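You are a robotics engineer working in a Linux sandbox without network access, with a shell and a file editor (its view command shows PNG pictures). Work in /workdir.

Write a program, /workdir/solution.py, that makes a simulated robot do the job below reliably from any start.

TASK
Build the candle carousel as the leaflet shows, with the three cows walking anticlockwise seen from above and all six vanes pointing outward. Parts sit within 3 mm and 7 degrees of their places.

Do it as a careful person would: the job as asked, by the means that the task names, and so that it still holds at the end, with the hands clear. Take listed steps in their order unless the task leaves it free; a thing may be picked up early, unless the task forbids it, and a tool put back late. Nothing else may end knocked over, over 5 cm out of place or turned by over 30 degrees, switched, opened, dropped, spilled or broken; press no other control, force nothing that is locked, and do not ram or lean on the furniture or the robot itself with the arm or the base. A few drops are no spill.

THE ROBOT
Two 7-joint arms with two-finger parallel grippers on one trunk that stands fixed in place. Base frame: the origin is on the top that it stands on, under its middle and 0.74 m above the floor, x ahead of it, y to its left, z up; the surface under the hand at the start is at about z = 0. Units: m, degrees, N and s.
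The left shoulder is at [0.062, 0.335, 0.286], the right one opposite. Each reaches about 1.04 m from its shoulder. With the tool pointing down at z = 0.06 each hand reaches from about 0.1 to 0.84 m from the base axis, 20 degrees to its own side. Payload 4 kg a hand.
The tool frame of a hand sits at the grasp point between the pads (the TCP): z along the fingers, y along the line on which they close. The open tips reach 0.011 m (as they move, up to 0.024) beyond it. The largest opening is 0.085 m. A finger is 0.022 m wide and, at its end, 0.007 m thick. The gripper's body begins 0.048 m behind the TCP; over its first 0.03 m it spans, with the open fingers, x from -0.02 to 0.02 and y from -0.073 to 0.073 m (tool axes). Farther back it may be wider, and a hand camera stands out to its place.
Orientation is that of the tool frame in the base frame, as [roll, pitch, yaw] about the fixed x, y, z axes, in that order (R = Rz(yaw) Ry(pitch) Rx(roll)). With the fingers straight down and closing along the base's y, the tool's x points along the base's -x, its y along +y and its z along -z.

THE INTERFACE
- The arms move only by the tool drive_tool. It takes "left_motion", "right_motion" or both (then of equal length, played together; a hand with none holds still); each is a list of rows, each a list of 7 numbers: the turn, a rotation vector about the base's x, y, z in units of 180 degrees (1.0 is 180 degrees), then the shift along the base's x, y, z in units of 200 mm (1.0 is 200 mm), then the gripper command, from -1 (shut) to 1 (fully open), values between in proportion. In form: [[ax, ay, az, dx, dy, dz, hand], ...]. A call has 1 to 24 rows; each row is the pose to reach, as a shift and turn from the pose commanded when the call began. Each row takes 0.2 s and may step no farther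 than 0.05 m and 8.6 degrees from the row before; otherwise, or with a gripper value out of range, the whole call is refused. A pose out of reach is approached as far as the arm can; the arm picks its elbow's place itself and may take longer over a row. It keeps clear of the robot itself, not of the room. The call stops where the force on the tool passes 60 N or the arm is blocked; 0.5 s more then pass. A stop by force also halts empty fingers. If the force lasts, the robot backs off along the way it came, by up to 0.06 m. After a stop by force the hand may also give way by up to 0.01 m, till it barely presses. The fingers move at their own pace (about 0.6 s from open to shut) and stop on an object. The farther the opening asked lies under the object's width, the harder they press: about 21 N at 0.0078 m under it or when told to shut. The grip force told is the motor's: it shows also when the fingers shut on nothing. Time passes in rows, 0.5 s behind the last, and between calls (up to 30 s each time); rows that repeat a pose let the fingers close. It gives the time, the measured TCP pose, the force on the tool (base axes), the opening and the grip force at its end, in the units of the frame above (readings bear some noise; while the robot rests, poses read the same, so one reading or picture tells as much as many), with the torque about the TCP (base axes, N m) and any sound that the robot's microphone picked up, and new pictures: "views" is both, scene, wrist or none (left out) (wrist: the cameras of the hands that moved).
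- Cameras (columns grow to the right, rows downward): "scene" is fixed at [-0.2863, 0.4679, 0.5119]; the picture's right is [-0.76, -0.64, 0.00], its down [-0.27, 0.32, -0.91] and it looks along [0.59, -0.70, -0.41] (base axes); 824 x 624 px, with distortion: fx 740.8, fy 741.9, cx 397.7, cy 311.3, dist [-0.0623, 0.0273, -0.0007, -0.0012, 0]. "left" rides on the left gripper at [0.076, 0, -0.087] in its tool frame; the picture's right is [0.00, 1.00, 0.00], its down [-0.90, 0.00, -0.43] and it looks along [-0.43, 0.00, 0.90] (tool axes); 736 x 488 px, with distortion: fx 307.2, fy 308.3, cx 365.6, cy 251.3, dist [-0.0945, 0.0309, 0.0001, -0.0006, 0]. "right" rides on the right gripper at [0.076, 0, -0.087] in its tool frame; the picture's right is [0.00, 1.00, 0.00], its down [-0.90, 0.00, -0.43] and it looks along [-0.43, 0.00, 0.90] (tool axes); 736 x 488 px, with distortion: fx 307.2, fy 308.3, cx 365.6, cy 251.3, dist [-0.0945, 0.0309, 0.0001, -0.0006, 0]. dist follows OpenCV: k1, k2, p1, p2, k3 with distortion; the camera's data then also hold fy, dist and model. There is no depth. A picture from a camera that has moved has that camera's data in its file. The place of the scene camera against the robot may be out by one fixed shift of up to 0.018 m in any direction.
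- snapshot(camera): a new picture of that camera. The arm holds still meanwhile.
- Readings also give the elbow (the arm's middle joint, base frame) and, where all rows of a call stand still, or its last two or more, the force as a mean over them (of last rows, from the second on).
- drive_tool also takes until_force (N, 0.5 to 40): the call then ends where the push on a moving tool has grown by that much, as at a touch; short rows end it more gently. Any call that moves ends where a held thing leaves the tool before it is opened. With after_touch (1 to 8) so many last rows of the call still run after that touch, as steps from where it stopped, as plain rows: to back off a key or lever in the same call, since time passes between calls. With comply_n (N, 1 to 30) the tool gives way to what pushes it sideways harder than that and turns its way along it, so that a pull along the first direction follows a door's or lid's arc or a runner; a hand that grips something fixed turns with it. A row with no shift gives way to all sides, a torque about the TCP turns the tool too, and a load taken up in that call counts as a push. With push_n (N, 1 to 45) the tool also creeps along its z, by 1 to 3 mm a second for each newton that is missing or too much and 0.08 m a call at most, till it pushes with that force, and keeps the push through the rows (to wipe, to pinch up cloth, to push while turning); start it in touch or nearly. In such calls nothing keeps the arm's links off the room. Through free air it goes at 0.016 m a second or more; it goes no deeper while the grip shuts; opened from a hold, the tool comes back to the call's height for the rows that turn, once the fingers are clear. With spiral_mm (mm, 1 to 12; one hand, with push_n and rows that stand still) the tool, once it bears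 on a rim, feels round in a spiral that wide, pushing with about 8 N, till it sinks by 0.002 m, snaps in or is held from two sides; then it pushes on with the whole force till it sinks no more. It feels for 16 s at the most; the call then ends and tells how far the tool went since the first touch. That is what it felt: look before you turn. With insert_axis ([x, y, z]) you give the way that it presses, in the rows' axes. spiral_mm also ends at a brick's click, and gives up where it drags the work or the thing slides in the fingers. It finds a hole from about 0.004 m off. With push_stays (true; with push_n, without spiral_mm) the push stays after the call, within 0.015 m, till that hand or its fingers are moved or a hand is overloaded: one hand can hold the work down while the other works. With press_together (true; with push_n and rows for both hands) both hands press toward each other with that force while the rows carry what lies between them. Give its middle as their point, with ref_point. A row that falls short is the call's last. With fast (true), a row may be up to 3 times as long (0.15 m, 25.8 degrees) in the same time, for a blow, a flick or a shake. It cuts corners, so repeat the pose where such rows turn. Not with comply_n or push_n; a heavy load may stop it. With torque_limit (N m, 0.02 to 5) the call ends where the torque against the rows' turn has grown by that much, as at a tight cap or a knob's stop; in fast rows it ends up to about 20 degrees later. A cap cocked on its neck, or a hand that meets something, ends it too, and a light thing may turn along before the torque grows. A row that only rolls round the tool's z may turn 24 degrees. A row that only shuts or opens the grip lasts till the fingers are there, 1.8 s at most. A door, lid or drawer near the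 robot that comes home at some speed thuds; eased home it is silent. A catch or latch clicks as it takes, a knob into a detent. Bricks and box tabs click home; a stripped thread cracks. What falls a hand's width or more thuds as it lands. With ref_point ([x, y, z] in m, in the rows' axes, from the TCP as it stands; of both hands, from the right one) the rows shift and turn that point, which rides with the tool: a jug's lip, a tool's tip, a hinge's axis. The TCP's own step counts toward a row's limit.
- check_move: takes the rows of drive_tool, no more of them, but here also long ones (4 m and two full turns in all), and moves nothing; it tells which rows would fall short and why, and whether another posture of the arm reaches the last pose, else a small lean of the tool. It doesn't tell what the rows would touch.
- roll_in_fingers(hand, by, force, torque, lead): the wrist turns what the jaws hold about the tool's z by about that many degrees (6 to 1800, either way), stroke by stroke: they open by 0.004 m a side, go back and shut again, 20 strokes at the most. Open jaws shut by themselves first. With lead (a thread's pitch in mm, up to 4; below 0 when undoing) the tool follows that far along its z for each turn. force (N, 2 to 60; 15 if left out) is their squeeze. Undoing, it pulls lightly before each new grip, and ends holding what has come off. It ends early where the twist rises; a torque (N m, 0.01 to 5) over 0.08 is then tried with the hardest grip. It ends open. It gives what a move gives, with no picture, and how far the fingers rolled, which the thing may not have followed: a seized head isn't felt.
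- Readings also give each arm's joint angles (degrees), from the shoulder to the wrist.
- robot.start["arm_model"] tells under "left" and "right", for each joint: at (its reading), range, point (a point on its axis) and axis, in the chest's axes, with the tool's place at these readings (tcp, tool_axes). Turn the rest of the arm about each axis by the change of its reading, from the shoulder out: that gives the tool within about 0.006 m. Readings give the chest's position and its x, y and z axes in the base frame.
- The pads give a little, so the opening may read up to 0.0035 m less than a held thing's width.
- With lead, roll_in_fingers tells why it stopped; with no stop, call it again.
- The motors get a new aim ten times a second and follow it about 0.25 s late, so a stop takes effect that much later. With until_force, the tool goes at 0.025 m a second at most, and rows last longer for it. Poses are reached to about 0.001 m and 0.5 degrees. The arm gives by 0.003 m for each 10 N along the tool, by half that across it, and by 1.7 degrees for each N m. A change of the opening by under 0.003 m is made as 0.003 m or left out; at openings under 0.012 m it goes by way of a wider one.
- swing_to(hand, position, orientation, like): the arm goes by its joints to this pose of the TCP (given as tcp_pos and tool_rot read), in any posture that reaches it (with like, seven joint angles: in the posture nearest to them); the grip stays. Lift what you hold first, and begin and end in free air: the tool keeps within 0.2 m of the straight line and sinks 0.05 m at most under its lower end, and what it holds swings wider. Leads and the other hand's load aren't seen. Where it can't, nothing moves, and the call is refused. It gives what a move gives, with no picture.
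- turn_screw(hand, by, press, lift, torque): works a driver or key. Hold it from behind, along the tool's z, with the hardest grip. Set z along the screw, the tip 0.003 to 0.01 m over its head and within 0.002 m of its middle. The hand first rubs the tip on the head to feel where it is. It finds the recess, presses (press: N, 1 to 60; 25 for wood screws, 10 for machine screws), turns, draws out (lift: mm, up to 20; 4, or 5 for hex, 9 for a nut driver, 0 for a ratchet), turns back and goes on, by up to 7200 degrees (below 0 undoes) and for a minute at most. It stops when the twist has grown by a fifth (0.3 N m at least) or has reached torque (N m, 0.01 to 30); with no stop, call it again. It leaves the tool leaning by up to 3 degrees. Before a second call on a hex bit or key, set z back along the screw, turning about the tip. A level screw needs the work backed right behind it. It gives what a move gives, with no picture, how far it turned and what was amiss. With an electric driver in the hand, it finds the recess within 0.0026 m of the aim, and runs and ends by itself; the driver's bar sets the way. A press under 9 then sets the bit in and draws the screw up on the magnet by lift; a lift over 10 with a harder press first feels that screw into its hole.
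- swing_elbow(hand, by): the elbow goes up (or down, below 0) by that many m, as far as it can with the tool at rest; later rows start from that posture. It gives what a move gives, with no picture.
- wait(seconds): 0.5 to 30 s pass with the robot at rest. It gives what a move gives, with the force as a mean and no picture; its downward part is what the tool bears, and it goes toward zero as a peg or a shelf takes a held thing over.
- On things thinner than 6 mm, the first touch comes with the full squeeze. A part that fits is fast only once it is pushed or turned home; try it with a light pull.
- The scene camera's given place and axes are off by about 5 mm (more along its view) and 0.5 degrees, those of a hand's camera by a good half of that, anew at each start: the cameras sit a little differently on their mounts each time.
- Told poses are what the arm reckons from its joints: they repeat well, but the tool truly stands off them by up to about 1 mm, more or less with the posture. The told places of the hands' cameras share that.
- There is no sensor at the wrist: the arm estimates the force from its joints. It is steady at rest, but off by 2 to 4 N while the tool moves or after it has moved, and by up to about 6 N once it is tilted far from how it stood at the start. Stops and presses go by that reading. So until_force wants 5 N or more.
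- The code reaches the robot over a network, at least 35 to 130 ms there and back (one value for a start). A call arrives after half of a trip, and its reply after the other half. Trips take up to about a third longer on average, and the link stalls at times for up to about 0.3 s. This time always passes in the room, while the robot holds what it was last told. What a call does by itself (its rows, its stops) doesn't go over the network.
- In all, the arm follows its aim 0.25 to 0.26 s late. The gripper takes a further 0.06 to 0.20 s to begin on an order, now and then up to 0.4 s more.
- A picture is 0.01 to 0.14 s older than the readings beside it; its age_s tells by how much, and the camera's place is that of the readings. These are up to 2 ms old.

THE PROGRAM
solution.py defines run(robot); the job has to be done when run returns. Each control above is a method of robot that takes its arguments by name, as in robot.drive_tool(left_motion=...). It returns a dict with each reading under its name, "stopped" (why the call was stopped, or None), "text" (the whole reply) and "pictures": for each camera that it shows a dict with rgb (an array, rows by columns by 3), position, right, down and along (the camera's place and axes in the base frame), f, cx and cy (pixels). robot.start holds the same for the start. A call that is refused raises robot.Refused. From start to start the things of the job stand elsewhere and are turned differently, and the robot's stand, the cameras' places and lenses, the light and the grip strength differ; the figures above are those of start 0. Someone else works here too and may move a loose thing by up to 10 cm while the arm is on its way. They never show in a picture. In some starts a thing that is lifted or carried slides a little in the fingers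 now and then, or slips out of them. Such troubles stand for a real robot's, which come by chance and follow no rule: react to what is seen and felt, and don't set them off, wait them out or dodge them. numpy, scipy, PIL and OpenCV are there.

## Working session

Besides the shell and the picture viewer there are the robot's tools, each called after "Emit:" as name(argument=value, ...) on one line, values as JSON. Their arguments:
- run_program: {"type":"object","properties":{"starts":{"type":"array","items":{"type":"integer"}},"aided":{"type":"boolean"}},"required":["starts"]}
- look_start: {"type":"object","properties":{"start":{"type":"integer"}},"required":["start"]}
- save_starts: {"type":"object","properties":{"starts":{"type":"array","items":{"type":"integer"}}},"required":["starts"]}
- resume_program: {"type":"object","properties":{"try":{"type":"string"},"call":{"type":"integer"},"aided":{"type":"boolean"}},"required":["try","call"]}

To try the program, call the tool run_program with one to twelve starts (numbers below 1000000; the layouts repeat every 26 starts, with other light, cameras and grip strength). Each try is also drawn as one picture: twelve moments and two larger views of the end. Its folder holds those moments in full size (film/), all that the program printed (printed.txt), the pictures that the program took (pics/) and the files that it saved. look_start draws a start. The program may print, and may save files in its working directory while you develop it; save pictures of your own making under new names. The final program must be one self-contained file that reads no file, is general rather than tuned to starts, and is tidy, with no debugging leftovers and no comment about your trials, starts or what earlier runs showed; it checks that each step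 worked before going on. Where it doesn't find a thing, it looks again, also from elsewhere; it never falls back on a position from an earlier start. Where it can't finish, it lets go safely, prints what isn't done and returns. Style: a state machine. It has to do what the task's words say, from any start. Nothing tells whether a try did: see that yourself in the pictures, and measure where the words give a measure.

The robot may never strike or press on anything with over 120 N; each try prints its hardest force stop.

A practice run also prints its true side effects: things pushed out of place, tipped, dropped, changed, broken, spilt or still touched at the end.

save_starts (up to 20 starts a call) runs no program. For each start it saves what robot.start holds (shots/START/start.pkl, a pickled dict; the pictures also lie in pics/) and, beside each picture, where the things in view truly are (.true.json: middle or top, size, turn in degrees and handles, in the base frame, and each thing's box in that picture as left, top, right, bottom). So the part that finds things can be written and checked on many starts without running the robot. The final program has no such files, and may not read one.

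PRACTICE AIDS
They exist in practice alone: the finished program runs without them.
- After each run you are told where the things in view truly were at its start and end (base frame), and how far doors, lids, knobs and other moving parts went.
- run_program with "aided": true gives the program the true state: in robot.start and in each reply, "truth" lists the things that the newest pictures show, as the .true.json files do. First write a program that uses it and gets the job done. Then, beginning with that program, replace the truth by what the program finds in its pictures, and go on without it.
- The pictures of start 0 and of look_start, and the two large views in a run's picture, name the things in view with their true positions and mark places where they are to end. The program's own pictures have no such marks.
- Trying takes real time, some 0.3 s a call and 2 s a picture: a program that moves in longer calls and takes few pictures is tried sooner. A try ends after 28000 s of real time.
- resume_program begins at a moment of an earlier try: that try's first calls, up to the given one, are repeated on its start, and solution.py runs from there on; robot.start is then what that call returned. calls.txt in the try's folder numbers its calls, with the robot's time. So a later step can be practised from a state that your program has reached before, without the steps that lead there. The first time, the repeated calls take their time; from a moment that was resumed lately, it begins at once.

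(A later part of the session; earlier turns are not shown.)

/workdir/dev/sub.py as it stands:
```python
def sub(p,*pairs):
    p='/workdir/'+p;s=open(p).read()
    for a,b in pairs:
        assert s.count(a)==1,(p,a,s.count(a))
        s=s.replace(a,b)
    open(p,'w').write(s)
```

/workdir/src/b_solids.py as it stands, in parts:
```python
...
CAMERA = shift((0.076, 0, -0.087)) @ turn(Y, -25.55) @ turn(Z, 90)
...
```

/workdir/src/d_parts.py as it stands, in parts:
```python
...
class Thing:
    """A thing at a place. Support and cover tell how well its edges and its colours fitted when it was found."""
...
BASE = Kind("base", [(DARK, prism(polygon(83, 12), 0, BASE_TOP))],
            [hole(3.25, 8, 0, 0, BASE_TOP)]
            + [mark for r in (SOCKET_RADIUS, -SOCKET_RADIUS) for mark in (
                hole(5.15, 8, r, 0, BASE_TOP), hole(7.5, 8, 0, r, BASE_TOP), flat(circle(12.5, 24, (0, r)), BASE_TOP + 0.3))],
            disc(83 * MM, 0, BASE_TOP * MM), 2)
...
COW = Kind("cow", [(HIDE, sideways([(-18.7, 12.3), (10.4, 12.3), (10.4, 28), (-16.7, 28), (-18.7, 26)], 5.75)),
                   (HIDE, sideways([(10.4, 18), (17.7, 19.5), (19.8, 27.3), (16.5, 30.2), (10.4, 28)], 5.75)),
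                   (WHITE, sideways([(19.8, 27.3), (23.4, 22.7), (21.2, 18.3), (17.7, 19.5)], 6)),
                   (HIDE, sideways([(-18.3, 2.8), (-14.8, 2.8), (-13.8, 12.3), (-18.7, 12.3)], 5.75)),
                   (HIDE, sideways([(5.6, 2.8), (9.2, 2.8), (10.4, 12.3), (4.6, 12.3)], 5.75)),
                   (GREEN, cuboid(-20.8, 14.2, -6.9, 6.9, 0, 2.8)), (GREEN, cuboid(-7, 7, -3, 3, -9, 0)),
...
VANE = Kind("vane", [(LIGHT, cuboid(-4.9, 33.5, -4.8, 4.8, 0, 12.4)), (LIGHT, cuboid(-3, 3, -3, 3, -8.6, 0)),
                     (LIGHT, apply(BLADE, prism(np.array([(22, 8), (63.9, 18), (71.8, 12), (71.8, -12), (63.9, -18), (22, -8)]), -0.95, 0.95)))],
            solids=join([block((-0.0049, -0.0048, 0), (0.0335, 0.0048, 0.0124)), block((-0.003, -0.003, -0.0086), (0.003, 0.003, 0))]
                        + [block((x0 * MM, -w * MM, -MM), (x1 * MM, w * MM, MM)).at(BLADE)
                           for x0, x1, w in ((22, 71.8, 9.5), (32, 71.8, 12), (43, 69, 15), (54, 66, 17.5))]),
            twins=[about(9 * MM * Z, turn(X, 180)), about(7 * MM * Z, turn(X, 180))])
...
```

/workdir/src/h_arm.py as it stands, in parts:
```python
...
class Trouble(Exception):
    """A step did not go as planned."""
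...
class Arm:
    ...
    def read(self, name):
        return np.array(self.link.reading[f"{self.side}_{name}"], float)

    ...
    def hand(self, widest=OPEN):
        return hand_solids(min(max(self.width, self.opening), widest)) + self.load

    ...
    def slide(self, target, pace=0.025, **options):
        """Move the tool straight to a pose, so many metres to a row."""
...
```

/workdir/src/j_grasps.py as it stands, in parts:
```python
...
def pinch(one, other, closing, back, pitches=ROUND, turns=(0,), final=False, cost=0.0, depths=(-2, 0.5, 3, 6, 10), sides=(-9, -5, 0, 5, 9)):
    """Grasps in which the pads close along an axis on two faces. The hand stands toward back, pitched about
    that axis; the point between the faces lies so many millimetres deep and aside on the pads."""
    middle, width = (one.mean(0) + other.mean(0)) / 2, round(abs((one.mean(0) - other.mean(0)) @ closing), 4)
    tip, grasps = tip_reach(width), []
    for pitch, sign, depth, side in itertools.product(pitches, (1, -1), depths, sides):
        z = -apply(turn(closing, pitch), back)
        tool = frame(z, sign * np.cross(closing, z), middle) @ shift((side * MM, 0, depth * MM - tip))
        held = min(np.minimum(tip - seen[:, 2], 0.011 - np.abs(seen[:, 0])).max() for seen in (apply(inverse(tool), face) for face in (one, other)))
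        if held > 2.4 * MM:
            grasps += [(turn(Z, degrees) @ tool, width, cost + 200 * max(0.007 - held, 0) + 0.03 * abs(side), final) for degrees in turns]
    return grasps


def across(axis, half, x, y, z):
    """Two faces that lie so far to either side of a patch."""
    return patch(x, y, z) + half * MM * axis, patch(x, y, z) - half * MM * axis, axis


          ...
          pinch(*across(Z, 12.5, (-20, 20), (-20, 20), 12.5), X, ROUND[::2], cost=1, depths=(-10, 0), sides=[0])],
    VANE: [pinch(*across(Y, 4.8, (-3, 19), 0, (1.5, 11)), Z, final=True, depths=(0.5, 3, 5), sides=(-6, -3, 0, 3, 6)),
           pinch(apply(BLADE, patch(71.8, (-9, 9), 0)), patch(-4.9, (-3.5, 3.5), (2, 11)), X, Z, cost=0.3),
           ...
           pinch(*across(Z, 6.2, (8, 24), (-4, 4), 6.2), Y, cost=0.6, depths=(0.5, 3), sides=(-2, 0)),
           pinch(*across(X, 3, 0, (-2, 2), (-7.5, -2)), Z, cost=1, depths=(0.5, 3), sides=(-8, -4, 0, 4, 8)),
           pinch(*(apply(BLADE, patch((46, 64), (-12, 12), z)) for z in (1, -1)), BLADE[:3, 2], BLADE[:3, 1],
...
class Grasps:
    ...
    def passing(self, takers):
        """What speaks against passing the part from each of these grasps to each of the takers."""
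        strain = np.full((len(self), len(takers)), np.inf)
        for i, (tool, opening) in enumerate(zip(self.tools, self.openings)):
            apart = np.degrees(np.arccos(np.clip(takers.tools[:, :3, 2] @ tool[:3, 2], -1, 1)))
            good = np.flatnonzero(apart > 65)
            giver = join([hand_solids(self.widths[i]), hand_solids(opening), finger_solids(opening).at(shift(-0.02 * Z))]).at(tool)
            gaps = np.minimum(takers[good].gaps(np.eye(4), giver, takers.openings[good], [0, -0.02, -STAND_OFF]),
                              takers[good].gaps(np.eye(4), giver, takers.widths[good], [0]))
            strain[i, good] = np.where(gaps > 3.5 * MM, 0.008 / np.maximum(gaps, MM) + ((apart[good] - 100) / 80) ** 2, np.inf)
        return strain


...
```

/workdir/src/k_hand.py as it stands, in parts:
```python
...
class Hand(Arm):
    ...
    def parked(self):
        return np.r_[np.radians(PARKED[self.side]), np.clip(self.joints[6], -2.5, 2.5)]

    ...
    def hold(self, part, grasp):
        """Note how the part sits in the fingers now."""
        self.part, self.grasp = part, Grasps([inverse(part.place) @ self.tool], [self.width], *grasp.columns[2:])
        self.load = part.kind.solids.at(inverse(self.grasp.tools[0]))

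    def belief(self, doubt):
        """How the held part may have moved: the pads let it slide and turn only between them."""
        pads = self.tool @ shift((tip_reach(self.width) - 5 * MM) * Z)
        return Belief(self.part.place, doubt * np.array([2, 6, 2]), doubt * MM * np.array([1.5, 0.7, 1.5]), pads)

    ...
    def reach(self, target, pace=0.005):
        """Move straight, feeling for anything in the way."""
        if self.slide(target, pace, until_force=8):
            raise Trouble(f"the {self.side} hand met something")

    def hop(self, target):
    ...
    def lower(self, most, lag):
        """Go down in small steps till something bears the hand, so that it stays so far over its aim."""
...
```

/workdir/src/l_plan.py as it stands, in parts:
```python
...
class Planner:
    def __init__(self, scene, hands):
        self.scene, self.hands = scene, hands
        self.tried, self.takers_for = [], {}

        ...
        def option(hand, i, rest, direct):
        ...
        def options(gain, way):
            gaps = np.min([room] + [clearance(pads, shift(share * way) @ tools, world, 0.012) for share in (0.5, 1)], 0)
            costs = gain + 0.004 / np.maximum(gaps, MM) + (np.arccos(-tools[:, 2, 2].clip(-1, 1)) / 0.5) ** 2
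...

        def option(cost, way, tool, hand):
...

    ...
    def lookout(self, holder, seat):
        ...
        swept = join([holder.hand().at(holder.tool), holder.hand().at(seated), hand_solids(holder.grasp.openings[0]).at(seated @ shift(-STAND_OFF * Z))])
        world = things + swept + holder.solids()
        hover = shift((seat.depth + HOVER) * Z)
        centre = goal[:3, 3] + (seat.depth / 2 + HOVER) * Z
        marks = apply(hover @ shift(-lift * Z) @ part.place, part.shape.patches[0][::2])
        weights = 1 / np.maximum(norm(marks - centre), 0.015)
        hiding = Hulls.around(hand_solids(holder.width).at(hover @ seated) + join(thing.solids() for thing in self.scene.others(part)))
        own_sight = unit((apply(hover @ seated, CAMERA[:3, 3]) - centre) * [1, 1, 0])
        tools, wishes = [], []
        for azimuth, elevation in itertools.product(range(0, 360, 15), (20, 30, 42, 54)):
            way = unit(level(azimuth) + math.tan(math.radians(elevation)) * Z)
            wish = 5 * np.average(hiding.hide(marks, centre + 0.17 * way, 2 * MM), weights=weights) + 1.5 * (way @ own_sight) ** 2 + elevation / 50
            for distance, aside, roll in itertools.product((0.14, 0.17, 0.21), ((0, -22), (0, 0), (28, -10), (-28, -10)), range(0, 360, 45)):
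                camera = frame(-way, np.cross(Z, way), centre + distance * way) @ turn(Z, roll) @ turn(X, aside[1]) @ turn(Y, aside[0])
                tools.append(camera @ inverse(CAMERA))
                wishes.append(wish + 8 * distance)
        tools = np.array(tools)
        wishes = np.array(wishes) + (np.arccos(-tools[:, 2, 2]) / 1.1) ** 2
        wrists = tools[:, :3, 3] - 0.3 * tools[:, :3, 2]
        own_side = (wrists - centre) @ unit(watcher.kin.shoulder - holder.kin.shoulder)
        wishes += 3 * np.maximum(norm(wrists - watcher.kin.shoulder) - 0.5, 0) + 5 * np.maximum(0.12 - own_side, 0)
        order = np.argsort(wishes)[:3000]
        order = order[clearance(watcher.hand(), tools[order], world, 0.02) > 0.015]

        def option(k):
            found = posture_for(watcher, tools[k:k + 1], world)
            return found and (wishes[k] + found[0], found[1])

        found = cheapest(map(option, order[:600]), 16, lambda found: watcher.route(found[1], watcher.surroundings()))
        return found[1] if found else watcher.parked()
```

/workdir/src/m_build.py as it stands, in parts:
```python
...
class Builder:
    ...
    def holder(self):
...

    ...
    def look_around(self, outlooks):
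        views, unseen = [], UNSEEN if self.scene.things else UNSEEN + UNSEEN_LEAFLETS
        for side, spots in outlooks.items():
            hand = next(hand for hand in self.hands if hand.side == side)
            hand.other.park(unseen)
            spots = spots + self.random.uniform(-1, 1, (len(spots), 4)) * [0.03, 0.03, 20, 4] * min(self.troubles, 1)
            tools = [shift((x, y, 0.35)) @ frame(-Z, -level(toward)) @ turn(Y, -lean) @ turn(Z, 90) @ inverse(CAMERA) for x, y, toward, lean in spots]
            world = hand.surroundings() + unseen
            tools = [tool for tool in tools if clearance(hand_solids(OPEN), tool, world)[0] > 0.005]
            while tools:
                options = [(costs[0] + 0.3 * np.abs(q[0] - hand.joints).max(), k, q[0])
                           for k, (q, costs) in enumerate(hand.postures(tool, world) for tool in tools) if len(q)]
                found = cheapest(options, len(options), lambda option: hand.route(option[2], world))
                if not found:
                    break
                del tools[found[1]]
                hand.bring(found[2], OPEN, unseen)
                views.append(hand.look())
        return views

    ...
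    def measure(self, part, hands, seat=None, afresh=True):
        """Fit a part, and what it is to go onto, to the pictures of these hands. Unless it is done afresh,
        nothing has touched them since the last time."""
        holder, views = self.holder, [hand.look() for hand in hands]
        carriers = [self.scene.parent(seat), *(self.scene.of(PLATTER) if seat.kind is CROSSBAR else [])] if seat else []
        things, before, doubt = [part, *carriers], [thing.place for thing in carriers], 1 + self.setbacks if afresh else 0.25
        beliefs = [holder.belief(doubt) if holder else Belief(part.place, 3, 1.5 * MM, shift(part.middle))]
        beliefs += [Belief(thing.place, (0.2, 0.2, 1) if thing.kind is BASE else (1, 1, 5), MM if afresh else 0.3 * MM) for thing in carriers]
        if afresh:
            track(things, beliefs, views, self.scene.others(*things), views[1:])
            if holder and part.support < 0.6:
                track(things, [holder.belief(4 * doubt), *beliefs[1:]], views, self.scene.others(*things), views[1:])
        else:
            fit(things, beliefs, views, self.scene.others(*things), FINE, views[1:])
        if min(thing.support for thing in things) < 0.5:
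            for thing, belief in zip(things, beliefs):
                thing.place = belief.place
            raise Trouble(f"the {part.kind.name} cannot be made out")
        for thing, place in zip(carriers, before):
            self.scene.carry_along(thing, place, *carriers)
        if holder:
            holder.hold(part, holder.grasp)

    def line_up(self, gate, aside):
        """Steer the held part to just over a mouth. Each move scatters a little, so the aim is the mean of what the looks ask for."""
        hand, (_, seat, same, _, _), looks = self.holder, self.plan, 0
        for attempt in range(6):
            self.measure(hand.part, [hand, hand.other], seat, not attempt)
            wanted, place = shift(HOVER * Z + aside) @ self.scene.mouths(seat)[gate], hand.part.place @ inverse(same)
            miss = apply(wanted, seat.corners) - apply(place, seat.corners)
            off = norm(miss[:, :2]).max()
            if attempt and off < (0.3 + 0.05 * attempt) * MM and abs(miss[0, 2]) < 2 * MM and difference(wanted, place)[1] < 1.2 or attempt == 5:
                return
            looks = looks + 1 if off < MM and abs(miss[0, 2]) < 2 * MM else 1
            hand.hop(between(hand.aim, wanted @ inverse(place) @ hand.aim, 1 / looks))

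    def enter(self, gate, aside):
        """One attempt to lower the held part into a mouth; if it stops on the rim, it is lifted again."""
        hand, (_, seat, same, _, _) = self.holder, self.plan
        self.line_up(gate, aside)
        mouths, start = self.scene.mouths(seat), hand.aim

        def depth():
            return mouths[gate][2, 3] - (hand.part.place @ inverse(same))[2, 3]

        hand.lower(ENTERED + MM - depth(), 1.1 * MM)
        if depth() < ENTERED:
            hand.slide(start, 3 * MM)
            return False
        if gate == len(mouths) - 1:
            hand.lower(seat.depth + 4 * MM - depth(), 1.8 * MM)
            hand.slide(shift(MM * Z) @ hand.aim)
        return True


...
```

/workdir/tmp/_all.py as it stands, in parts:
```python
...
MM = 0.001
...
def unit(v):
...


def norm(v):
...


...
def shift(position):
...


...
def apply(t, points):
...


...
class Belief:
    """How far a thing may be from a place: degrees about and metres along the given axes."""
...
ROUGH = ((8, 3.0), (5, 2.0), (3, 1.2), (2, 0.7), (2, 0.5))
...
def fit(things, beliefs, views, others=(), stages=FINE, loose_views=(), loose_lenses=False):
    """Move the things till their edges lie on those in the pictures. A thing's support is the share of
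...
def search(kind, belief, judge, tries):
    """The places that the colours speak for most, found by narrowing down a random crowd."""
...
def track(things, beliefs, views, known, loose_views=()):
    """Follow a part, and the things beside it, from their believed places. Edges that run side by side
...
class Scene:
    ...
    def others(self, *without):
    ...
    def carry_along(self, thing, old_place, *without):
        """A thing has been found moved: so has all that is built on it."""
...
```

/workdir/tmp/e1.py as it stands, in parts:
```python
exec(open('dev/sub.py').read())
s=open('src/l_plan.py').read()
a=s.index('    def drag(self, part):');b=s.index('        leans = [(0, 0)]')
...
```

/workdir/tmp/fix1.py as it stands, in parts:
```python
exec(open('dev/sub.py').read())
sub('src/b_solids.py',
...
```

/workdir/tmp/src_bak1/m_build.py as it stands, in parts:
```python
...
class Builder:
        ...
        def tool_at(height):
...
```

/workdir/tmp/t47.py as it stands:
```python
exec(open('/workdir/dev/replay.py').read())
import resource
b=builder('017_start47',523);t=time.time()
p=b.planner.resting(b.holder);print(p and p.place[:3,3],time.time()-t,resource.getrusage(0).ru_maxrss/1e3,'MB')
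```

```bash
cd /workdir && sed -n 1,200p src/f_colour.py | grep -n "def \|^[A-Z]" ; grep -n "def track" -A22 src/f_colour.py; cat dev/t_grips.py; cat dev/t_fake.py
```

```text
6:PAINTS = (
27:TONE_LOW, TONE_STEP, TONE_COUNT = np.array([-3, -1, -0.9], "f4"), np.array([0.1, 0.016, 0.016], "f4"), (42, 88, 160)
30:def tones(rgb):
37:def tone_table():
49:def evidence(view, paints, known=(), low=(0, 0), high=CANVAS, above=1.0, depth=FAR):
71:def table_tone(views):
88:    def __init__(self, shape, belief, views, known):
105:    def focus(self, blur):
109:    def __call__(self, places):
124:    def rate(self, thing):
129:def distinct(kind, places, count, apart=0.004):
140:def search(kind, belief, judge, tries):
145:    def rated(places):
166:def recognise(kind, belief, views, known, tries=600):
185:def track(things, beliefs, views, known, loose_views=()):
185:def track(things, beliefs, views, known, loose_views=()):
186-    """Follow a part, and the things beside it, from their believed places. Edges that run side by side
187-    can hold a fit at a wrong place, so the part starts from several."""
188-    kind, belief, options = things[0].kind, beliefs[0], []
189-    judge = Judge(kind.shape, belief, views, [*known, *things[1:]])
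190-    scattered = belief.varied(np.tile(belief.place, (8, 1, 1)), 9, np.random.default_rng(0))
191-    for start in (belief.place, *search(kind, belief, judge, 600), *scattered):
192-        trial = [Thing(kind, start)] + [Thing(thing.kind, thing.place) for thing in things[1:]]
193-        fit(trial, beliefs, views, known, ROUGH if start is belief.place else ROUGH[1:], loose_views)
194-        judge.rate(trial[0])
195-        surprise = math.log(1 + (belief.miss(trial[0].place) ** 2).sum() / 4)
196-        options.append((np.mean([t.support for t in trial[1:]] + [0]) / 2 + trial[0].support + 0.2 * trial[0].cover - 0.04 * surprise, trial))
197-        if trial[0].support > 0.85:
198-            break
199-    for thing, best in zip(things, max(options, key=lambda option: option[0])[1]):
200-        thing.place, thing.support, thing.cover = best.place, best.support, best.cover
# outcome of every pick and handover, by grip
import re,glob,sys,collections
import numpy as np
T=collections.defaultdict(list)
for f in sorted(glob.glob(f'/workdir/runs/{sys.argv[1]}/log.txt')):
    L=[l for l in open(f).read().split('\n') if l];kind=None
    for i,l in enumerate(L):
        m=re.search(r'\] (PICK \w+ (\w+)|PASS_ON).* w(\d+) o(\d+) z(\[.*?\]) x(\[.*?\]) tip(\[.*?\])',l)
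        if not m: continue
        kind=m[2] or kind;out='ok';mv=None;ex=False
        for k in L[i+1:]:
            w=k.split('] ',1)[1]
            if w.startswith('EXAMINE'): ex=True
            if ex and mv is None and 'measure' in w: v=[float(x) for x in re.search(r'\((.*?)\)',w)[1].replace('/',' ').split()];mv=(np.linalg.norm(v[:3]),np.linalg.norm(v[3:]))
            if w.startswith('TROUBLE'):
                out=('shut' if 'shut' in w else 'slip' if 'slip' in w else 'met' if 'met' in w else 'see' if 'made out' in w and ex else None if not ex else 'ok');break
            if w.startswith(('CHOOSE','RELEASE','PICK')) or ex and w.startswith('PASS_ON'):
                out='ok' if ex else None;break
        if out: T[kind,m[1][:4],int(m[3])].append((out,mv,f.split('start')[1][:-8],l.split()[0][1:],m[5],m[7]))
for k,v in sorted(T.items()):
    mv=np.array([x[1] for x in v if x[1]]);print(k,len(v),dict(collections.Counter(x[0] for x in v)),'shift med/max',np.median(mv,0).round(1) if len(mv) else '',mv.max(0).round(1) if len(mv) else '')
    for x in v:
        if x[0]!='ok': print('      ',x[0],x[2],x[3],x[4],x[5],x[1] and np.round(x[1],1))
# plan-only rehearsal with the kinematic robot: vision and contact are stubbed
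import os,sys
def setup(s):
    global _log,_calls
    os.makedirs(f'/workdir/tmp/fake/start{s}',exist_ok=True);os.chdir(f'/workdir/tmp/fake/start{s}');os.system('rm -f *.pkl');_log=open('log.txt','w');_calls=open('calls.pkl','wb');_n[0]=0
os.chdir('/workdir/tmp/fake')
exec(open('/workdir/dev/lib.py').read());exec(open('/workdir/dev/fake.py').read())
STOCK=[pickle.load(open(f'/workdir/tmp/stock{s}.pkl','rb')) for s in range(26)];RESUME=None
exec(open('/workdir/dev/x_dev.py').read());_log=sys.stdout;DEV_TROUBLES=1;MOST_PICKS=26
Hand.look=lambda s:None
Builder.sight=lambda *a:None
Builder.measure=lambda *a:None
Scene.take_stock=lambda *a:None
def shut(s,g): s.set_fingers(0);s.link.robot.w[s.side]=g.widths[0];s.link.reading[s.side+'_gripper_width']=g.widths[0]
Hand.shut=shut
def lower(h,most,firm):
    if not h.part: return h.slide(shift(-.004*Z)@h.aim)
    pl=_B[0].plan;g=_B[0].scene.goal(pl.seat)@pl.same if isinstance(pl,Fitting) else pl.place
    h.slide(shift(-min(most,h.part.place[2,3]-g[2,3]+(.0015 if isinstance(pl,Fitting) else .001))*Z)@h.aim)
Hand.lower=lower
if __name__=='__main__':
  for s in map(int,sys.argv[1:]):
    setup(s);print('==',s,end=' ');t=time.time();_t0=t
    try: run(FakeRobot(s))
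    except Exception as e:
        import traceback;traceback.print_exc()
    L=open('log.txt').read();print('    picks',L.count('PICK'),'aside',L.count('ASIDE'),'passes',L.count('PASS_ON'),'lay',L.count('LAY_DOWN'),flush=True)
```

```bash
cd /workdir && ls runs | tail -15; ls runs/017_start32 | grep -v pkl; cat runs/017_start32/printed.txt | head; for s in 26 27 31 32 34 35 36 37 42 49; do echo "== $s"; grep -h "measure.*vane.*parent" runs/017_start$s/log.txt | awk '{for(i=1;i<=NF;i++) if($i=="parent"){gsub(/\)/,"",$(i+7)); printf "%s ", $(i+7)}} END{print ""}'; done
```

```text
016_start15
016_start5
016_start7
017_start26
017_start27
017_start30
017_start31
017_start32
017_start34
017_start35
017_start36
017_start37
017_start42
017_start47
017_start49
calls.txt
film
film.png
log.txt
pics
printed.txt
solution.py
Setback: swing_to was refused: it found no way there; nothing moved.
Setback: swing_to was refused: it found no way there; nothing moved.
Setback: the candle cannot be made out.
Setback: the candle cannot be made out.
Setback: the candle does not sit in its place.
Setback: the vane cannot be made out.
Setback: swing_to was refused: it found no way there; nothing moved.
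Setback: the left hand shut to 15 mm instead of 10.
The carousel is built.
built 16 troubles 8 calls 1466 real 3990
== 26
0.1 -0.1 -0.5 -0.0 0.0 -0.9 -0.1 0.1 -0.7 0.0 -0.2 -0.3 -0.2 0.0 -0.1 -0.3 0.3 0.6 
== 27
0.1 -0.2 -0.9 -0.4 -0.0 0.5 0.1 0.0 -0.5 0.3 -0.3 0.6 -0.1 -0.1 -0.2 -0.7 0.1 0.0 1.0 
== 31
0.1 -0.0 -0.5 -0.0 0.0 -0.5 -0.0 0.1 -0.2 -0.1 0.2 0.6 0.2 -0.1 -0.1 0.2 0.4 -0.1 0.3 
== 32
-0.4 0.0 0.0 0.2 -0.6 -0.3 0.1 -1.2 -0.0 0.0 -0.6 -0.2 -0.0 0.5 0.1 0.2 -0.0 -0.5 0.8 0.1 -0.3 
== 34
-0.1 0.1 -0.5 0.1 0.1 0.3 -0.1 -0.1 -0.0 -0.0 -0.2 -1.9 0.1 -0.2 0.3 0.2 -0.1 0.1 
== 35
-0.0 0.0 0.1 -0.0 0.1 -0.5 0.0 -0.1 -0.3 -0.3 0.1 0.0 0.3 0.0 -0.1 -1.2 0.4 -0.1 0.7 
== 36
0.0 0.0 0.0 0.0 -0.0 0.0 -0.0 0.7 -0.1 -0.0 -0.3 -0.0 0.0 -0.2 0.1 -0.3 0.3 1.2 -0.3 0.8 
== 37
-0.1 0.0 0.2 0.0 0.0 0.1 0.6 0.0 0.0 0.2 -0.1 -0.2 -0.2 0.0 -0.1 -1.2 -0.0 0.1 -0.3 
== 42
-0.1 -0.0 -0.2 -0.1 -0.2 -0.7 -0.0 -0.1 -0.2 -0.3 -0.0 -1.0 -0.1 0.0 -0.9 -0.0 0.1 0.1 
== 49
-0.0 0.1 -0.2 0.0 0.1 0.4 -0.1 -0.1 0.3 -0.1 0.0 0.4 -0.2 0.1 -0.5 0.0 0.1 -0.0 
```

```bash
cd /workdir && cat > tmp/t_yaw.py <<'EOF'
import pickle,glob,sys,numpy as np
for d in sorted(glob.glob(f'runs/{sys.argv[1]}_start*')):
    out=[];last=None
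    for f in sorted(glob.glob(d+'/state*.pkl')):
        s=pickle.load(open(f,'rb'));T=s['things'];B={T[j][0]:T[j][1] for i,j in s['built'].items()}
        if 'platter' not in B or len(s['built'])==last and s['name']!='finish': continue
        last=len(s['built']);base=[t for n,t in T if n=='base'][0]
        y=lambda t:np.degrees(np.arctan2(*(np.linalg.inv(base)@t)[[1,0],0]))
        out.append(f"{last}:{(y(B['platter'])-30+30)%60-30:.1f}"+(f"/{(y(B['hub'])+30)%60-30:.1f}" if 'hub' in B else ''))
    print(d[-7:],*out)
EOF
python3 tmp/t_yaw.py 017; grep -n "def find_turn" -A16 src/f_find.py
```

```text
start26 1:-0.4 2:-0.2 3:-0.3 4:-0.3 5:-0.3 6:-0.3 7:-0.3 8:-0.3 9:-1.1 10:0.1/0.7 11:0.1/0.2 12:0.1/-0.8 13:0.1/-1.7 14:0.1/-2.0 15:0.1/-2.2 16:0.1/-1.8 16:-0.2/-1.3
start27 1:0.2 2:0.1 3:0.4 4:0.3 5:0.3 6:0.3 7:0.3 8:0.3 9:0.7 10:0.5/0.8 11:0.5/0.0 12:0.5/0.2 13:0.5/-0.3 14:0.5/-0.1 15:0.5/-0.3 16:0.4/0.6 16:0.9/1.3
start30 1:0.1
start31 1:0.3 2:0.3 3:0.5 4:0.2 5:0.2 6:0.2 7:0.2 8:0.2 9:1.1 10:-0.1/-0.2 11:-0.1/-0.6 12:-0.1/-1.2 13:-0.1/-1.5 14:-0.1/-0.5 15:-0.1/-0.4 16:-0.1/0.4 16:0.0/0.2
start32 1:0.1 2:-0.6 3:-1.2 4:-1.1 5:-1.1 6:-1.1 7:-1.1 8:-2.9 9:-0.7 10:-1.0/-2.5 11:-1.0/-3.0 12:-1.0/-4.3 13:-1.0/-4.9 14:-1.0/-4.6 15:-1.0/-4.8 16:-2.0/-5.0 16:-2.9/-5.4
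start34 1:0.2 2:0.4 3:0.0 4:0.1 5:0.1 6:0.1 7:0.1 8:0.1 9:0.1 10:0.4/0.8 11:0.4/0.3 12:0.4/0.8 13:0.4/0.8 14:0.4/-1.3 15:0.4/-1.3 16:0.4/-1.5 16:0.6/-1.1
start35 1:-0.3 2:-2.6 3:0.3 4:0.7 5:0.7 6:0.7 7:0.7 8:0.7 9:0.0 10:1.3/1.3 11:1.3/1.3 12:1.3/0.8 13:1.3/0.4 14:1.3/0.8 15:1.3/-0.4 16:1.3/0.6 16:0.8/0.4
start36 1:0.3 2:0.4 3:0.5 4:-0.4 5:-0.4 6:-0.4 7:-0.4 8:-0.4 9:1.1 10:4.2/2.0 11:4.2/2.1 12:4.2/2.7 13:4.2/2.4 14:4.2/2.1 15:4.2/2.2 16:-1.3/2.7 16:-0.0/3.4
start37 1:-0.1 2:-0.4 3:-1.3 4:-0.2 5:-0.2 6:-0.2 7:-0.2 8:-0.2 9:2.0 10:7.6/6.7 11:7.6/6.8 12:7.6/7.5 13:7.6/7.7 14:7.6/7.5 15:7.6/6.3 16:7.6/6.0 16:-3.1/6.1
start42 1:-0.3 2:0.7 3:0.3 4:0.4 5:0.4 6:0.4 7:0.4 8:0.4 9:1.5 10:1.3/1.7 11:1.3/1.7 12:25.7/1.0 13:25.7/0.8 14:25.7/-0.2 15:25.7/-0.9 16:25.7/-1.2 16:25.3/-0.8
start47 1:-0.2 2:0.0 3:-0.5
start49 1:-0.0 2:0.4 3:1.0 4:0.7 5:0.7 6:0.7 7:0.7 8:0.7 9:0.7 10:2.8/2.4 11:2.8/2.3 12:2.8/3.0 13:2.8/3.0 14:2.8/3.4 15:2.8/2.9 16:2.8/3.0 16:2.7/3.1
101:def find_turn(things, views, known):
102-    """Turn a nearly round thing about its axis till its holes, and the things in them, lie on those in the pictures."""
103-    views, axes = nearest_views(views, things[0].middle, 4), things[0].place
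104-    half = 180 if things[1:] else 180 / things[0].kind.symmetry
105-
106-    def turned(degrees):
107-        trial = [Thing(thing.kind, axes @ turn(Z, degrees) @ inverse(axes) @ thing.place) for thing in things]
108-        fit(trial, [Belief(thing.place, (0.01, 0.01, 3), 0.5 * MM, axes) for thing in trial], views, known, FINE[:2])
109-        return sum(thing.support for thing in trial) + 0.1 * len(things[1:]) * (degrees == 0), trial
110-
111-    for thing, best in zip(things, max(map(turned, np.arange(-half, half, 5)), key=lambda option: option[0])[1]):
112-        thing.place = best.place
113-
114-
115-def standing(place, degrees, metres):
116-    """The belief in a thing that can only slide and turn on what it stands on."""
117-    return Belief(place, (0.05, 0.05, degrees), (metres, metres, 0.1 * MM))
```

```bash
cd /workdir && cat > tmp/fix2.py <<'EOF'
exec(open('dev/sub.py').read())
s=open('src/m_build.py').read()
a=s.index("        things, before, doubt = [part, *carriers]");b=s.index("    def line_up(")
s=s[:a]+'''        things, options = [part, *carriers], []
        spin = 5 if part.kind in (COW, VANE) else 0.2
        for doubt in (1, 4) if afresh else (0.25, 1, 4):
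            trial = [Thing(thing.kind, thing.place) for thing in things]
            beliefs = [holder.belief(doubt * (1 + afresh * self.setbacks)) if holder else Belief(part.place, 3, 1.5 * MM, shift(part.middle))]
            beliefs += [Belief(thing.place, (0.2, 0.2, 1) if thing.kind is BASE else (1, 1, spin), min(doubt, 1) * MM) for thing in carriers]
            if doubt < 1:
                fit(trial, beliefs, views, self.scene.others(*things), ROUGH[1:], views[1:])
            else:
                track(trial, beliefs, views, self.scene.others(*things), views[1:])
            options.append((min(thing.support for thing in trial) - 0.005 * doubt, trial))
            if options[-1][0] > 0.6 or not holder:
                break
        support, trial = max(options, key=lambda option: option[0])
        if support < 0.49:
            raise Trouble(f"the {part.kind.name} cannot be made out")
        for thing, found in zip(things, trial):
            before, thing.place, thing.support, thing.cover = thing.place, found.place, found.support, found.cover
            self.scene.carry_along(thing, before, *carriers)
        if holder:
            holder.hold(part, holder.grasp)

'''+s[b:]
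open('src/m_build.py','w').write(s)
sub('src/m_build.py',
("""            hand.lower(seat.depth + 4 * MM - depth(), 1.8 * MM)
""","""            hand.lower(seat.depth + 4 * MM - depth(), 1.8 * MM)
            if depth() < seat.depth - 2 * MM:
                hand.lower(seat.depth + 3 * MM - depth(), 3.2 * MM)
"""))
sub('src/k_hand.py',
('''        """Move straight, feeling for anything in the way."""
        if self.slide(target, pace, until_force=8):
            raise Trouble(f"the {self.side} hand met something")
''','''        """Move straight, feeling for anything in the way. A push that is gone at rest may be the arm's own friction."""
        before = self.read("wrist_force")
        if self.slide(target, pace, until_force=8):
            if norm(self.read("wrist_force") - before) > 5 or self.slide(target, pace, until_force=8):
                raise Trouble(f"the {self.side} hand met something")
'''))
sub('src/j_grasps.py',
("cost + 200 * max(0.007 - held, 0) + 0.03","cost + np.interp(held / MM, (2.4, 4.5, 7), (2, 0.5, 0)) + 0.03"),
("across(Y, 4.8, (-3, 19), 0, (1.5, 11))","across(Y, 4.8, (-3, 16), 0, (1.5, 11))"),
("(-7.5, -2)), Z, cost=1,","(-7.5, -2)), Z, cost=2.2,"),
("np.where(gaps > 3.5 * MM, 0.008","np.where(gaps > 3 * MM, 0.008"))
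sub('src/d_parts.py',("((22, 71.8, 9.5),","((21, 71.8, 9.5),"))
sub('src/l_plan.py',
("self.tried, self.takers_for = [], {}","self.tried, self.watched, self.takers_for = [], [], {}"),
("        tools, wishes = [], []\n","        tools, wishes = [], []\n        earlier = [unit(eye - centre) for watched_seat, eye in self.watched if watched_seat is seat]\n"),
(" + 1.5 * (way @ own_sight) ** 2 + elevation / 50\n","\n            wish += 3 * (way @ own_sight) ** 2 + elevation / 50 + sum(way @ before > 0.9 for before in earlier)\n"),
("""        return found[1] if found else watcher.parked()
""","""        if not found:
            return watcher.parked()
        self.watched.append((seat, apply(watcher.kin.tool_at(found[1]), CAMERA[:3, 3])))
        return found[1]
"""))
EOF
python3 tmp/fix2.py && grep -n "columns = \|end_gaps" src/h_arm.py && cat dev/lib.py && cat tmp/x_run.py && export OPENBLAS_NUM_THREADS=1 && timeout 300 python3 tmp/t47.py
```

```text
24:        self.columns = self.column + self.column.at(shift(-2 * p[0, 1] * Y))
112:        end_gaps = self.gaps_along(ends, world, hand)
113:        if end_gaps[1] < 0:
115:        end_gaps = np.minimum(end_gaps, 0.02) - np.clip(end_gaps / 2, MM, 4 * MM)
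120:            wanted = np.minimum(0.025, (end_gaps + 0.05 * away).min(1))
import glob,json,pickle,sys,time,os
_src=''.join(open(f).read() for f in sorted(glob.glob('/workdir/src/*.py')))
open('/workdir/tmp/_all.py','w').write(_src)
exec(compile(_src,'/workdir/tmp/_all.py','exec'))
np.set_printoptions(precision=4,suppress=True,linewidth=200)
def load_start(s): return pickle.load(open(f'/workdir/shots/{s%26}/start.pkl','rb'))
def load_pic(path):
    d=json.load(open(path[:-4]+'.json')); d['rgb']=cv2.imread(path)[:,:,::-1].copy(); return d
def pic_pose(d): return frame(d['along'],np.array(d['right']),d['position'])
def proj(d,pts):
    c=apply(inverse(pic_pose(d)),pts); x,y=c[:,0]/c[:,2],c[:,1]/c[:,2]; r=x*x+y*y; k=d['dist']
    g=1+k[0]*r+k[1]*r*r
    return np.stack([d['f']*(x*g+2*k[2]*x*y+k[3]*(r+2*x*x))+d['cx'],d['fy']*(y*g+k[2]*(r+2*y*y)+2*k[3]*x*y)+d['cy']],1),c[:,2]
def ray(d,uv):
    K=np.array([[d['f'],0,d['cx']],[0,d['fy'],d['cy']],[0,0,1]]); n=cv2.undistortPoints(np.array([[uv]],float),K,np.array(d['dist'],float))[0,0]
    T=pic_pose(d); return T[:3,3],unit(T[:3,:3]@[n[0],n[1],1])
def triang(obs):
    A=np.zeros((3,3));b=np.zeros(3)
    for d,uv in obs:
        o,r=ray(d,uv); M=np.eye(3)-np.outer(r,r); A+=M; b+=M@o
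    return np.linalg.solve(A,b)
def onplane(d,uv,z=0):
    o,r=ray(d,uv); return o+r*(z-o[2])/r[2]
def survey_pics(s):
    return [load_pic(f) for f in sorted(glob.glob(f'/workdir/runs/00[678]_start{s}/pics/*.png')) if '000_' not in f]
def survey_files(s):
    return [f for f in sorted(glob.glob(f'/workdir/runs/00[678]_start{s}/pics/*.png')) if '000_' not in f]
def truth(s):
    return json.load(open(f'/workdir/shots/{s%26}/pics/000_scene.true.json'))['things']
DEV_TROUBLES=12;STEPLOG=False
[0.11 0.08 0.01] 7.709721803665161 178.672 MB
```

```bash
cd /workdir && python3 - <<'EOF'
import re,glob,collections,numpy as np
D=collections.defaultdict(list)
for f in glob.glob('runs/017_start*/log.txt'):
    for l in open(f):
        m=re.search(r'(measure|fine) 2 (\w+) .*? s([\d.]+)/c.*parent .*? s([\d.]+)',l)
        if m: D[m[2],m[1]].append((float(m[3]),float(m[4])))
for k,v in sorted(D.items()):
    v=np.array(v);print(k,len(v),'part',np.percentile(v[:,0],[2,10,50]).round(2),'parent',np.percentile(v[:,1],[2,10,50]).round(2),'<0.6:',(v.min(1)<0.6).mean().round(2))
EOF
export OPENBLAS_NUM_THREADS=1; (timeout 570 python3 dev/t_fake.py 4 2 > tmp/f1.txt 2>&1 &) ; timeout 560 python3 dev/t_fake.py 3 7 > tmp/f2.txt 2>&1; cat tmp/f1.txt tmp/f2.txt
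```

```text
('candle', 'fine') 109 part [0.52 0.6  0.71] parent [0.7  0.77 0.87] <0.6: 0.07
('candle', 'measure') 80 part [0.63 0.69 0.79] parent [0.75 0.79 0.86] <0.6: 0.0
('cow', 'fine') 118 part [0.48 0.53 0.69] parent [0.64 0.7  0.86] <0.6: 0.35
('cow', 'measure') 116 part [0.53 0.66 0.75] parent [0.82 0.86 0.9 ] <0.6: 0.05
('crossbar', 'fine') 69 part [0.6  0.73 0.85] parent [0.79 0.84 0.87] <0.6: 0.01
('crossbar', 'measure') 41 part [0.72 0.82 0.86] parent [0.81 0.84 0.87] <0.6: 0.0
('hub', 'fine') 47 part [0.64 0.66 0.92] parent [0.78 0.81 0.86] <0.6: 0.0
('hub', 'measure') 35 part [0.89 0.9  0.94] parent [0.79 0.8  0.86] <0.6: 0.0
('pillar', 'fine') 81 part [0.51 0.55 0.8 ] parent [0.71 0.78 0.85] <0.6: 0.17
('pillar', 'measure') 62 part [0.66 0.74 0.8 ] parent [0.76 0.8  0.86] <0.6: 0.0
('platter', 'fine') 40 part [0.64 0.86 0.89] parent [0.79 0.79 0.85] <0.6: 0.02
('platter', 'measure') 37 part [0.69 0.86 0.9 ] parent [0.79 0.83 0.85] <0.6: 0.0
('vane', 'fine') 167 part [0.52 0.61 0.79] parent [0.69 0.77 0.86] <0.6: 0.09
('vane', 'measure') 189 part [0.65 0.75 0.82] parent [0.74 0.78 0.87] <0.6: 0.02
== 4 Not built in: 3 x vane
built 13 troubles 0 calls 505 real 261
    picks 26 aside 13 passes 3 lay 13
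== 3 Not built in: 3 x vane
built 13 troubles 0 calls 486 real 191
    picks 26 aside 13 passes 2 lay 13
== 7 Not built in: 3 x vane
built 13 troubles 0 calls 525 real 247
    picks 26 aside 13 passes 4 lay 13
```

```bash
cd /workdir && grep -h "PICK\|PASS_ON\|LAY" tmp/fake/start3/log.txt | cut -c1-210; cat tmp/f1.txt; grep -c ASIDE runs/017_start*/log.txt
```

```text
[0 0s 2r] PICK left vane ASIDE at [289.59 -86.96  15.11] up[ 0.02 -0.43  0.9 ] cost 0.84 w10 o24 z[ 0.  0. -1.] x[1. 0. 0.] tip[6.5  0.   3.25]
[8 0s 2r] LAY_DOWN 
[13 0s 5r] PICK left vane ASIDE at [ 351.11 -268.67    8.68] up[ 0.    0.31 -0.95] cost 2.27 w10 o16 z[-0.  0.  1.] x[-1.  0. -0.] tip[6.5  0.   6.75]
[20 0s 5r] LAY_DOWN 
[27 0s 8r] PICK left platter at [309.49 100.53  88.1 ] up[ 0.05 -0.17  0.98] cost 0.75 w8 o22 z[ 0.  0. -1.] x[ 0.71 -0.71  0.  ] tip[  0.   0. 100.]
[48 0s 14r] PICK left cow at [ 150.07 -290.84   20.13] up[ 0.01 -0.    1.  ] cost 1.09 w42 o56 z[ 0.    0.26 -0.97] x[ 0.   -0.97 -0.26] tip[ 2.35 -3.28 15.01]
[72 0s 27r] PICK left cow at [ 170.14 -180.48   20.19] up[0.01 0.01 1.  ] cost 1.17 w42 o56 z[ 0.    0.26 -0.97] x[ 0.   -0.97 -0.26] tip[ 2.35  1.55 16.3 ]
[97 0s 41r] PICK left cow at [ 224.82 -445.42   20.59] up[-0.   -0.03  1.  ] cost 7.91 w42 o56 z[ 0.   -0.26 -0.97] x[ 0.   -0.97  0.26] tip[ 2.35 -1.55 16.3 ]
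[107 0s 47r] PASS_ON cost 7.77 w14 o28 z[-0.87  0.    0.5 ] x[-0.5   0.   -0.87] tip[-5.6  0.   2.9]
[118 0s 49r] PASS_ON cost 4.05 w42 o56 z[ 0.    0.26 -0.97] x[ 0.   -0.97 -0.26] tip[ 2.35 -3.28 15.01]
[144 0s 58r] PICK right pillar at [ 439.9  -389.16   81.83] up[-0. -0.  1.] cost 0.56 w18 o32 z[ 0.  0. -1.] x[-0.97 -0.26  0.  ] tip[ 0.  0. 95.]
[168 0s 63r] PICK right pillar at [ 439.52 -445.36   81.55] up[-0. -0.  1.] cost 0.91 w18 o32 z[ 0.  0. -1.] x[-0.97 -0.26  0.  ] tip[ 0.  0. 95.]
[193 0s 73r] PICK right candle at [ 358.71 -399.06   44.28] up[0. 0. 1.] cost 1.04 w14 o28 z[ 0.  0. -1.] x[-0.97 -0.26  0.  ] tip[ 0.  0. 26.]
[215 0s 80r] PICK left candle at [ 298.16 -398.88   44.43] up[-0.  0.  1.] cost 1.13 w14 o28 z[ 0.13 -0.22 -0.97] x[ 0.48 -0.84  0.26] tip[ 1.55 -2.69 26.41]
[239 0s 85r] PICK left crossbar at [335.27  20.12   6.15] up[-0.  0.  1.] cost 1.30 w24 o38 z[ 0.  0. -1.] x[-1.  0.  0.] tip[0.  0.  2.5]
[264 0s 91r] PICK left hub at [  82.35 -139.69   12.93] up[-0.  0.  1.] cost 0.56 w54 o68 z[ 0.  0. -1.] x[-0.87  0.5   0.  ] tip[-0.   0.  10.5]
[287 0s 98r] PICK right vane at [ 451.57 -121.95   30.05] up[ 0. -0.  1.] cost 1.21 w10 o24 z[ 0.  0. -1.] x[1. 0. 0.] tip[6.5  0.   5.75]
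[309 0s 103r] PICK right vane at [416.8   -9.45  30.14] up[ 0. -0.  1.] cost 1.16 w10 o24 z[ 0.  0. -1.] x[-1.  0.  0.] tip[6.5  0.   5.75]
[329 0s 122r] PICK right vane at [140.   -25.    14.75] up[ 0.02 -0.43  0.9 ] cost 1.75 w10 o24 z[ 0.  0. -1.] x[-1.  0.  0.] tip[6.5  0.   5.75]
[354 0s 141r] PICK left vane ASIDE at [400.   175.     8.47] up[ 0.    0.31 -0.95] cost 1.97 w10 o16 z[-0.  0.  1.] x[1. 0. 0.] tip[6.5  0.   6.75]
[365 0s 141r] LAY_DOWN 
[372 0s 146r] PICK left vane ASIDE at [120.   -45.     8.47] up[ 0.    0.31 -0.95] cost 1.81 w10 o16 z[-0.  0.  1.] x[1. 0. 0.] tip[6.5  0.   6.75]
[376 0s 146r] LAY_DOWN 
[380 0s 151r] PICK left vane ASIDE at [120.   -45.     8.47] up[ 0.    0.31 -0.95] cost 3.10 w77 o85 z[ 0.   -0.26  0.97] x[ 0.   -0.97 -0.26] tip[33.45 -5.61  9.95]
[387 0s 152r] LAY_DOWN 
[393 0s 157r] PICK left vane ASIDE at [160.   -45.     8.47] up[ 0.    0.31 -0.95] cost 1.89 w10 o16 z[-0.  0.  1.] x[1. 0. 0.] tip[6.5  0.   6.75]
[400 0s 157r] LAY_DOWN 
[404 0s 162r] PICK left vane ASIDE at [160.   -45.     8.47] up[ 0.    0.31 -0.95] cost 3.07 w77 o85 z[ 0.   -0.26  0.97] x[0.   0.97 0.26] tip[33.45 -5.61  9.95]
[411 0s 162r] LAY_DOWN 
[415 0s 166r] PICK right vane ASIDE at [160.   -45.     8.47] up[ 0.    0.31 -0.95] cost 3.52 w10 o24 z[0.26 0.   0.97] x[-0.97  0.    0.26] tip[28.12  0.    2.93]
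[424 0s 166r] LAY_DOWN 
[428 0s 171r] PICK right vane ASIDE at [160.   -45.     8.47] up[ 0.    0.31 -0.95] cost 3.86 w10 o16 z[-0.  0.  1.] x[-1.  0. -0.] tip[6.5  0.   6.75]
[434 0s 171r] LAY_DOWN 
[438 0s 176r] PICK right vane ASIDE at [160.   -45.     8.47] up[ 0.    0.31 -0.95] cost 3.92 w6 o20 z[0. 0. 1.] x[ 0.  1. -0.] tip[ 0.    0.   -4.25]
[444 0s 176r] LAY_DOWN 
[448 0s 181r] PICK right vane ASIDE at [160.   -45.     8.47] up[ 0.    0.31 -0.95] cost 5.27 w77 o85 z[ 0.   -0.26  0.97] x[0.   0.97 0.26] tip[33.45 -5.61  9.95]
[454 0s 181r] LAY_DOWN 
[458 0s 185r] PICK right vane ASIDE at [160.   -45.     8.47] up[ 0.    0.31 -0.95] cost 5.38 w10 o24 z[0.26 0.   0.97] x[-0.97  0.    0.26] tip[28.12  0.    2.93]
[465 0s 186r] LAY_DOWN 
[469 0s 191r] PICK right vane ASIDE at [160.   -45.     8.47] up[ 0.    0.31 -0.95] cost 5.86 w10 o16 z[-0.  0.  1.] x[-1.  0. -0.] tip[6.5  0.   6.75]
[475 0s 191r] LAY_DOWN 
== 4 Not built in: 3 x vane
built 13 troubles 0 calls 505 real 261
    picks 26 aside 13 passes 3 lay 13
runs/017_start26/log.txt:0
runs/017_start27/log.txt:3
runs/017_start30/log.txt:1
runs/017_start31/log.txt:1
runs/017_start32/log.txt:2
runs/017_start34/log.txt:1
runs/017_start35/log.txt:2
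runs/017_start36/log.txt:1
runs/017_start37/log.txt:3
runs/017_start42/log.txt:3
runs/017_start47/log.txt:2
runs/017_start49/log.txt:2
```

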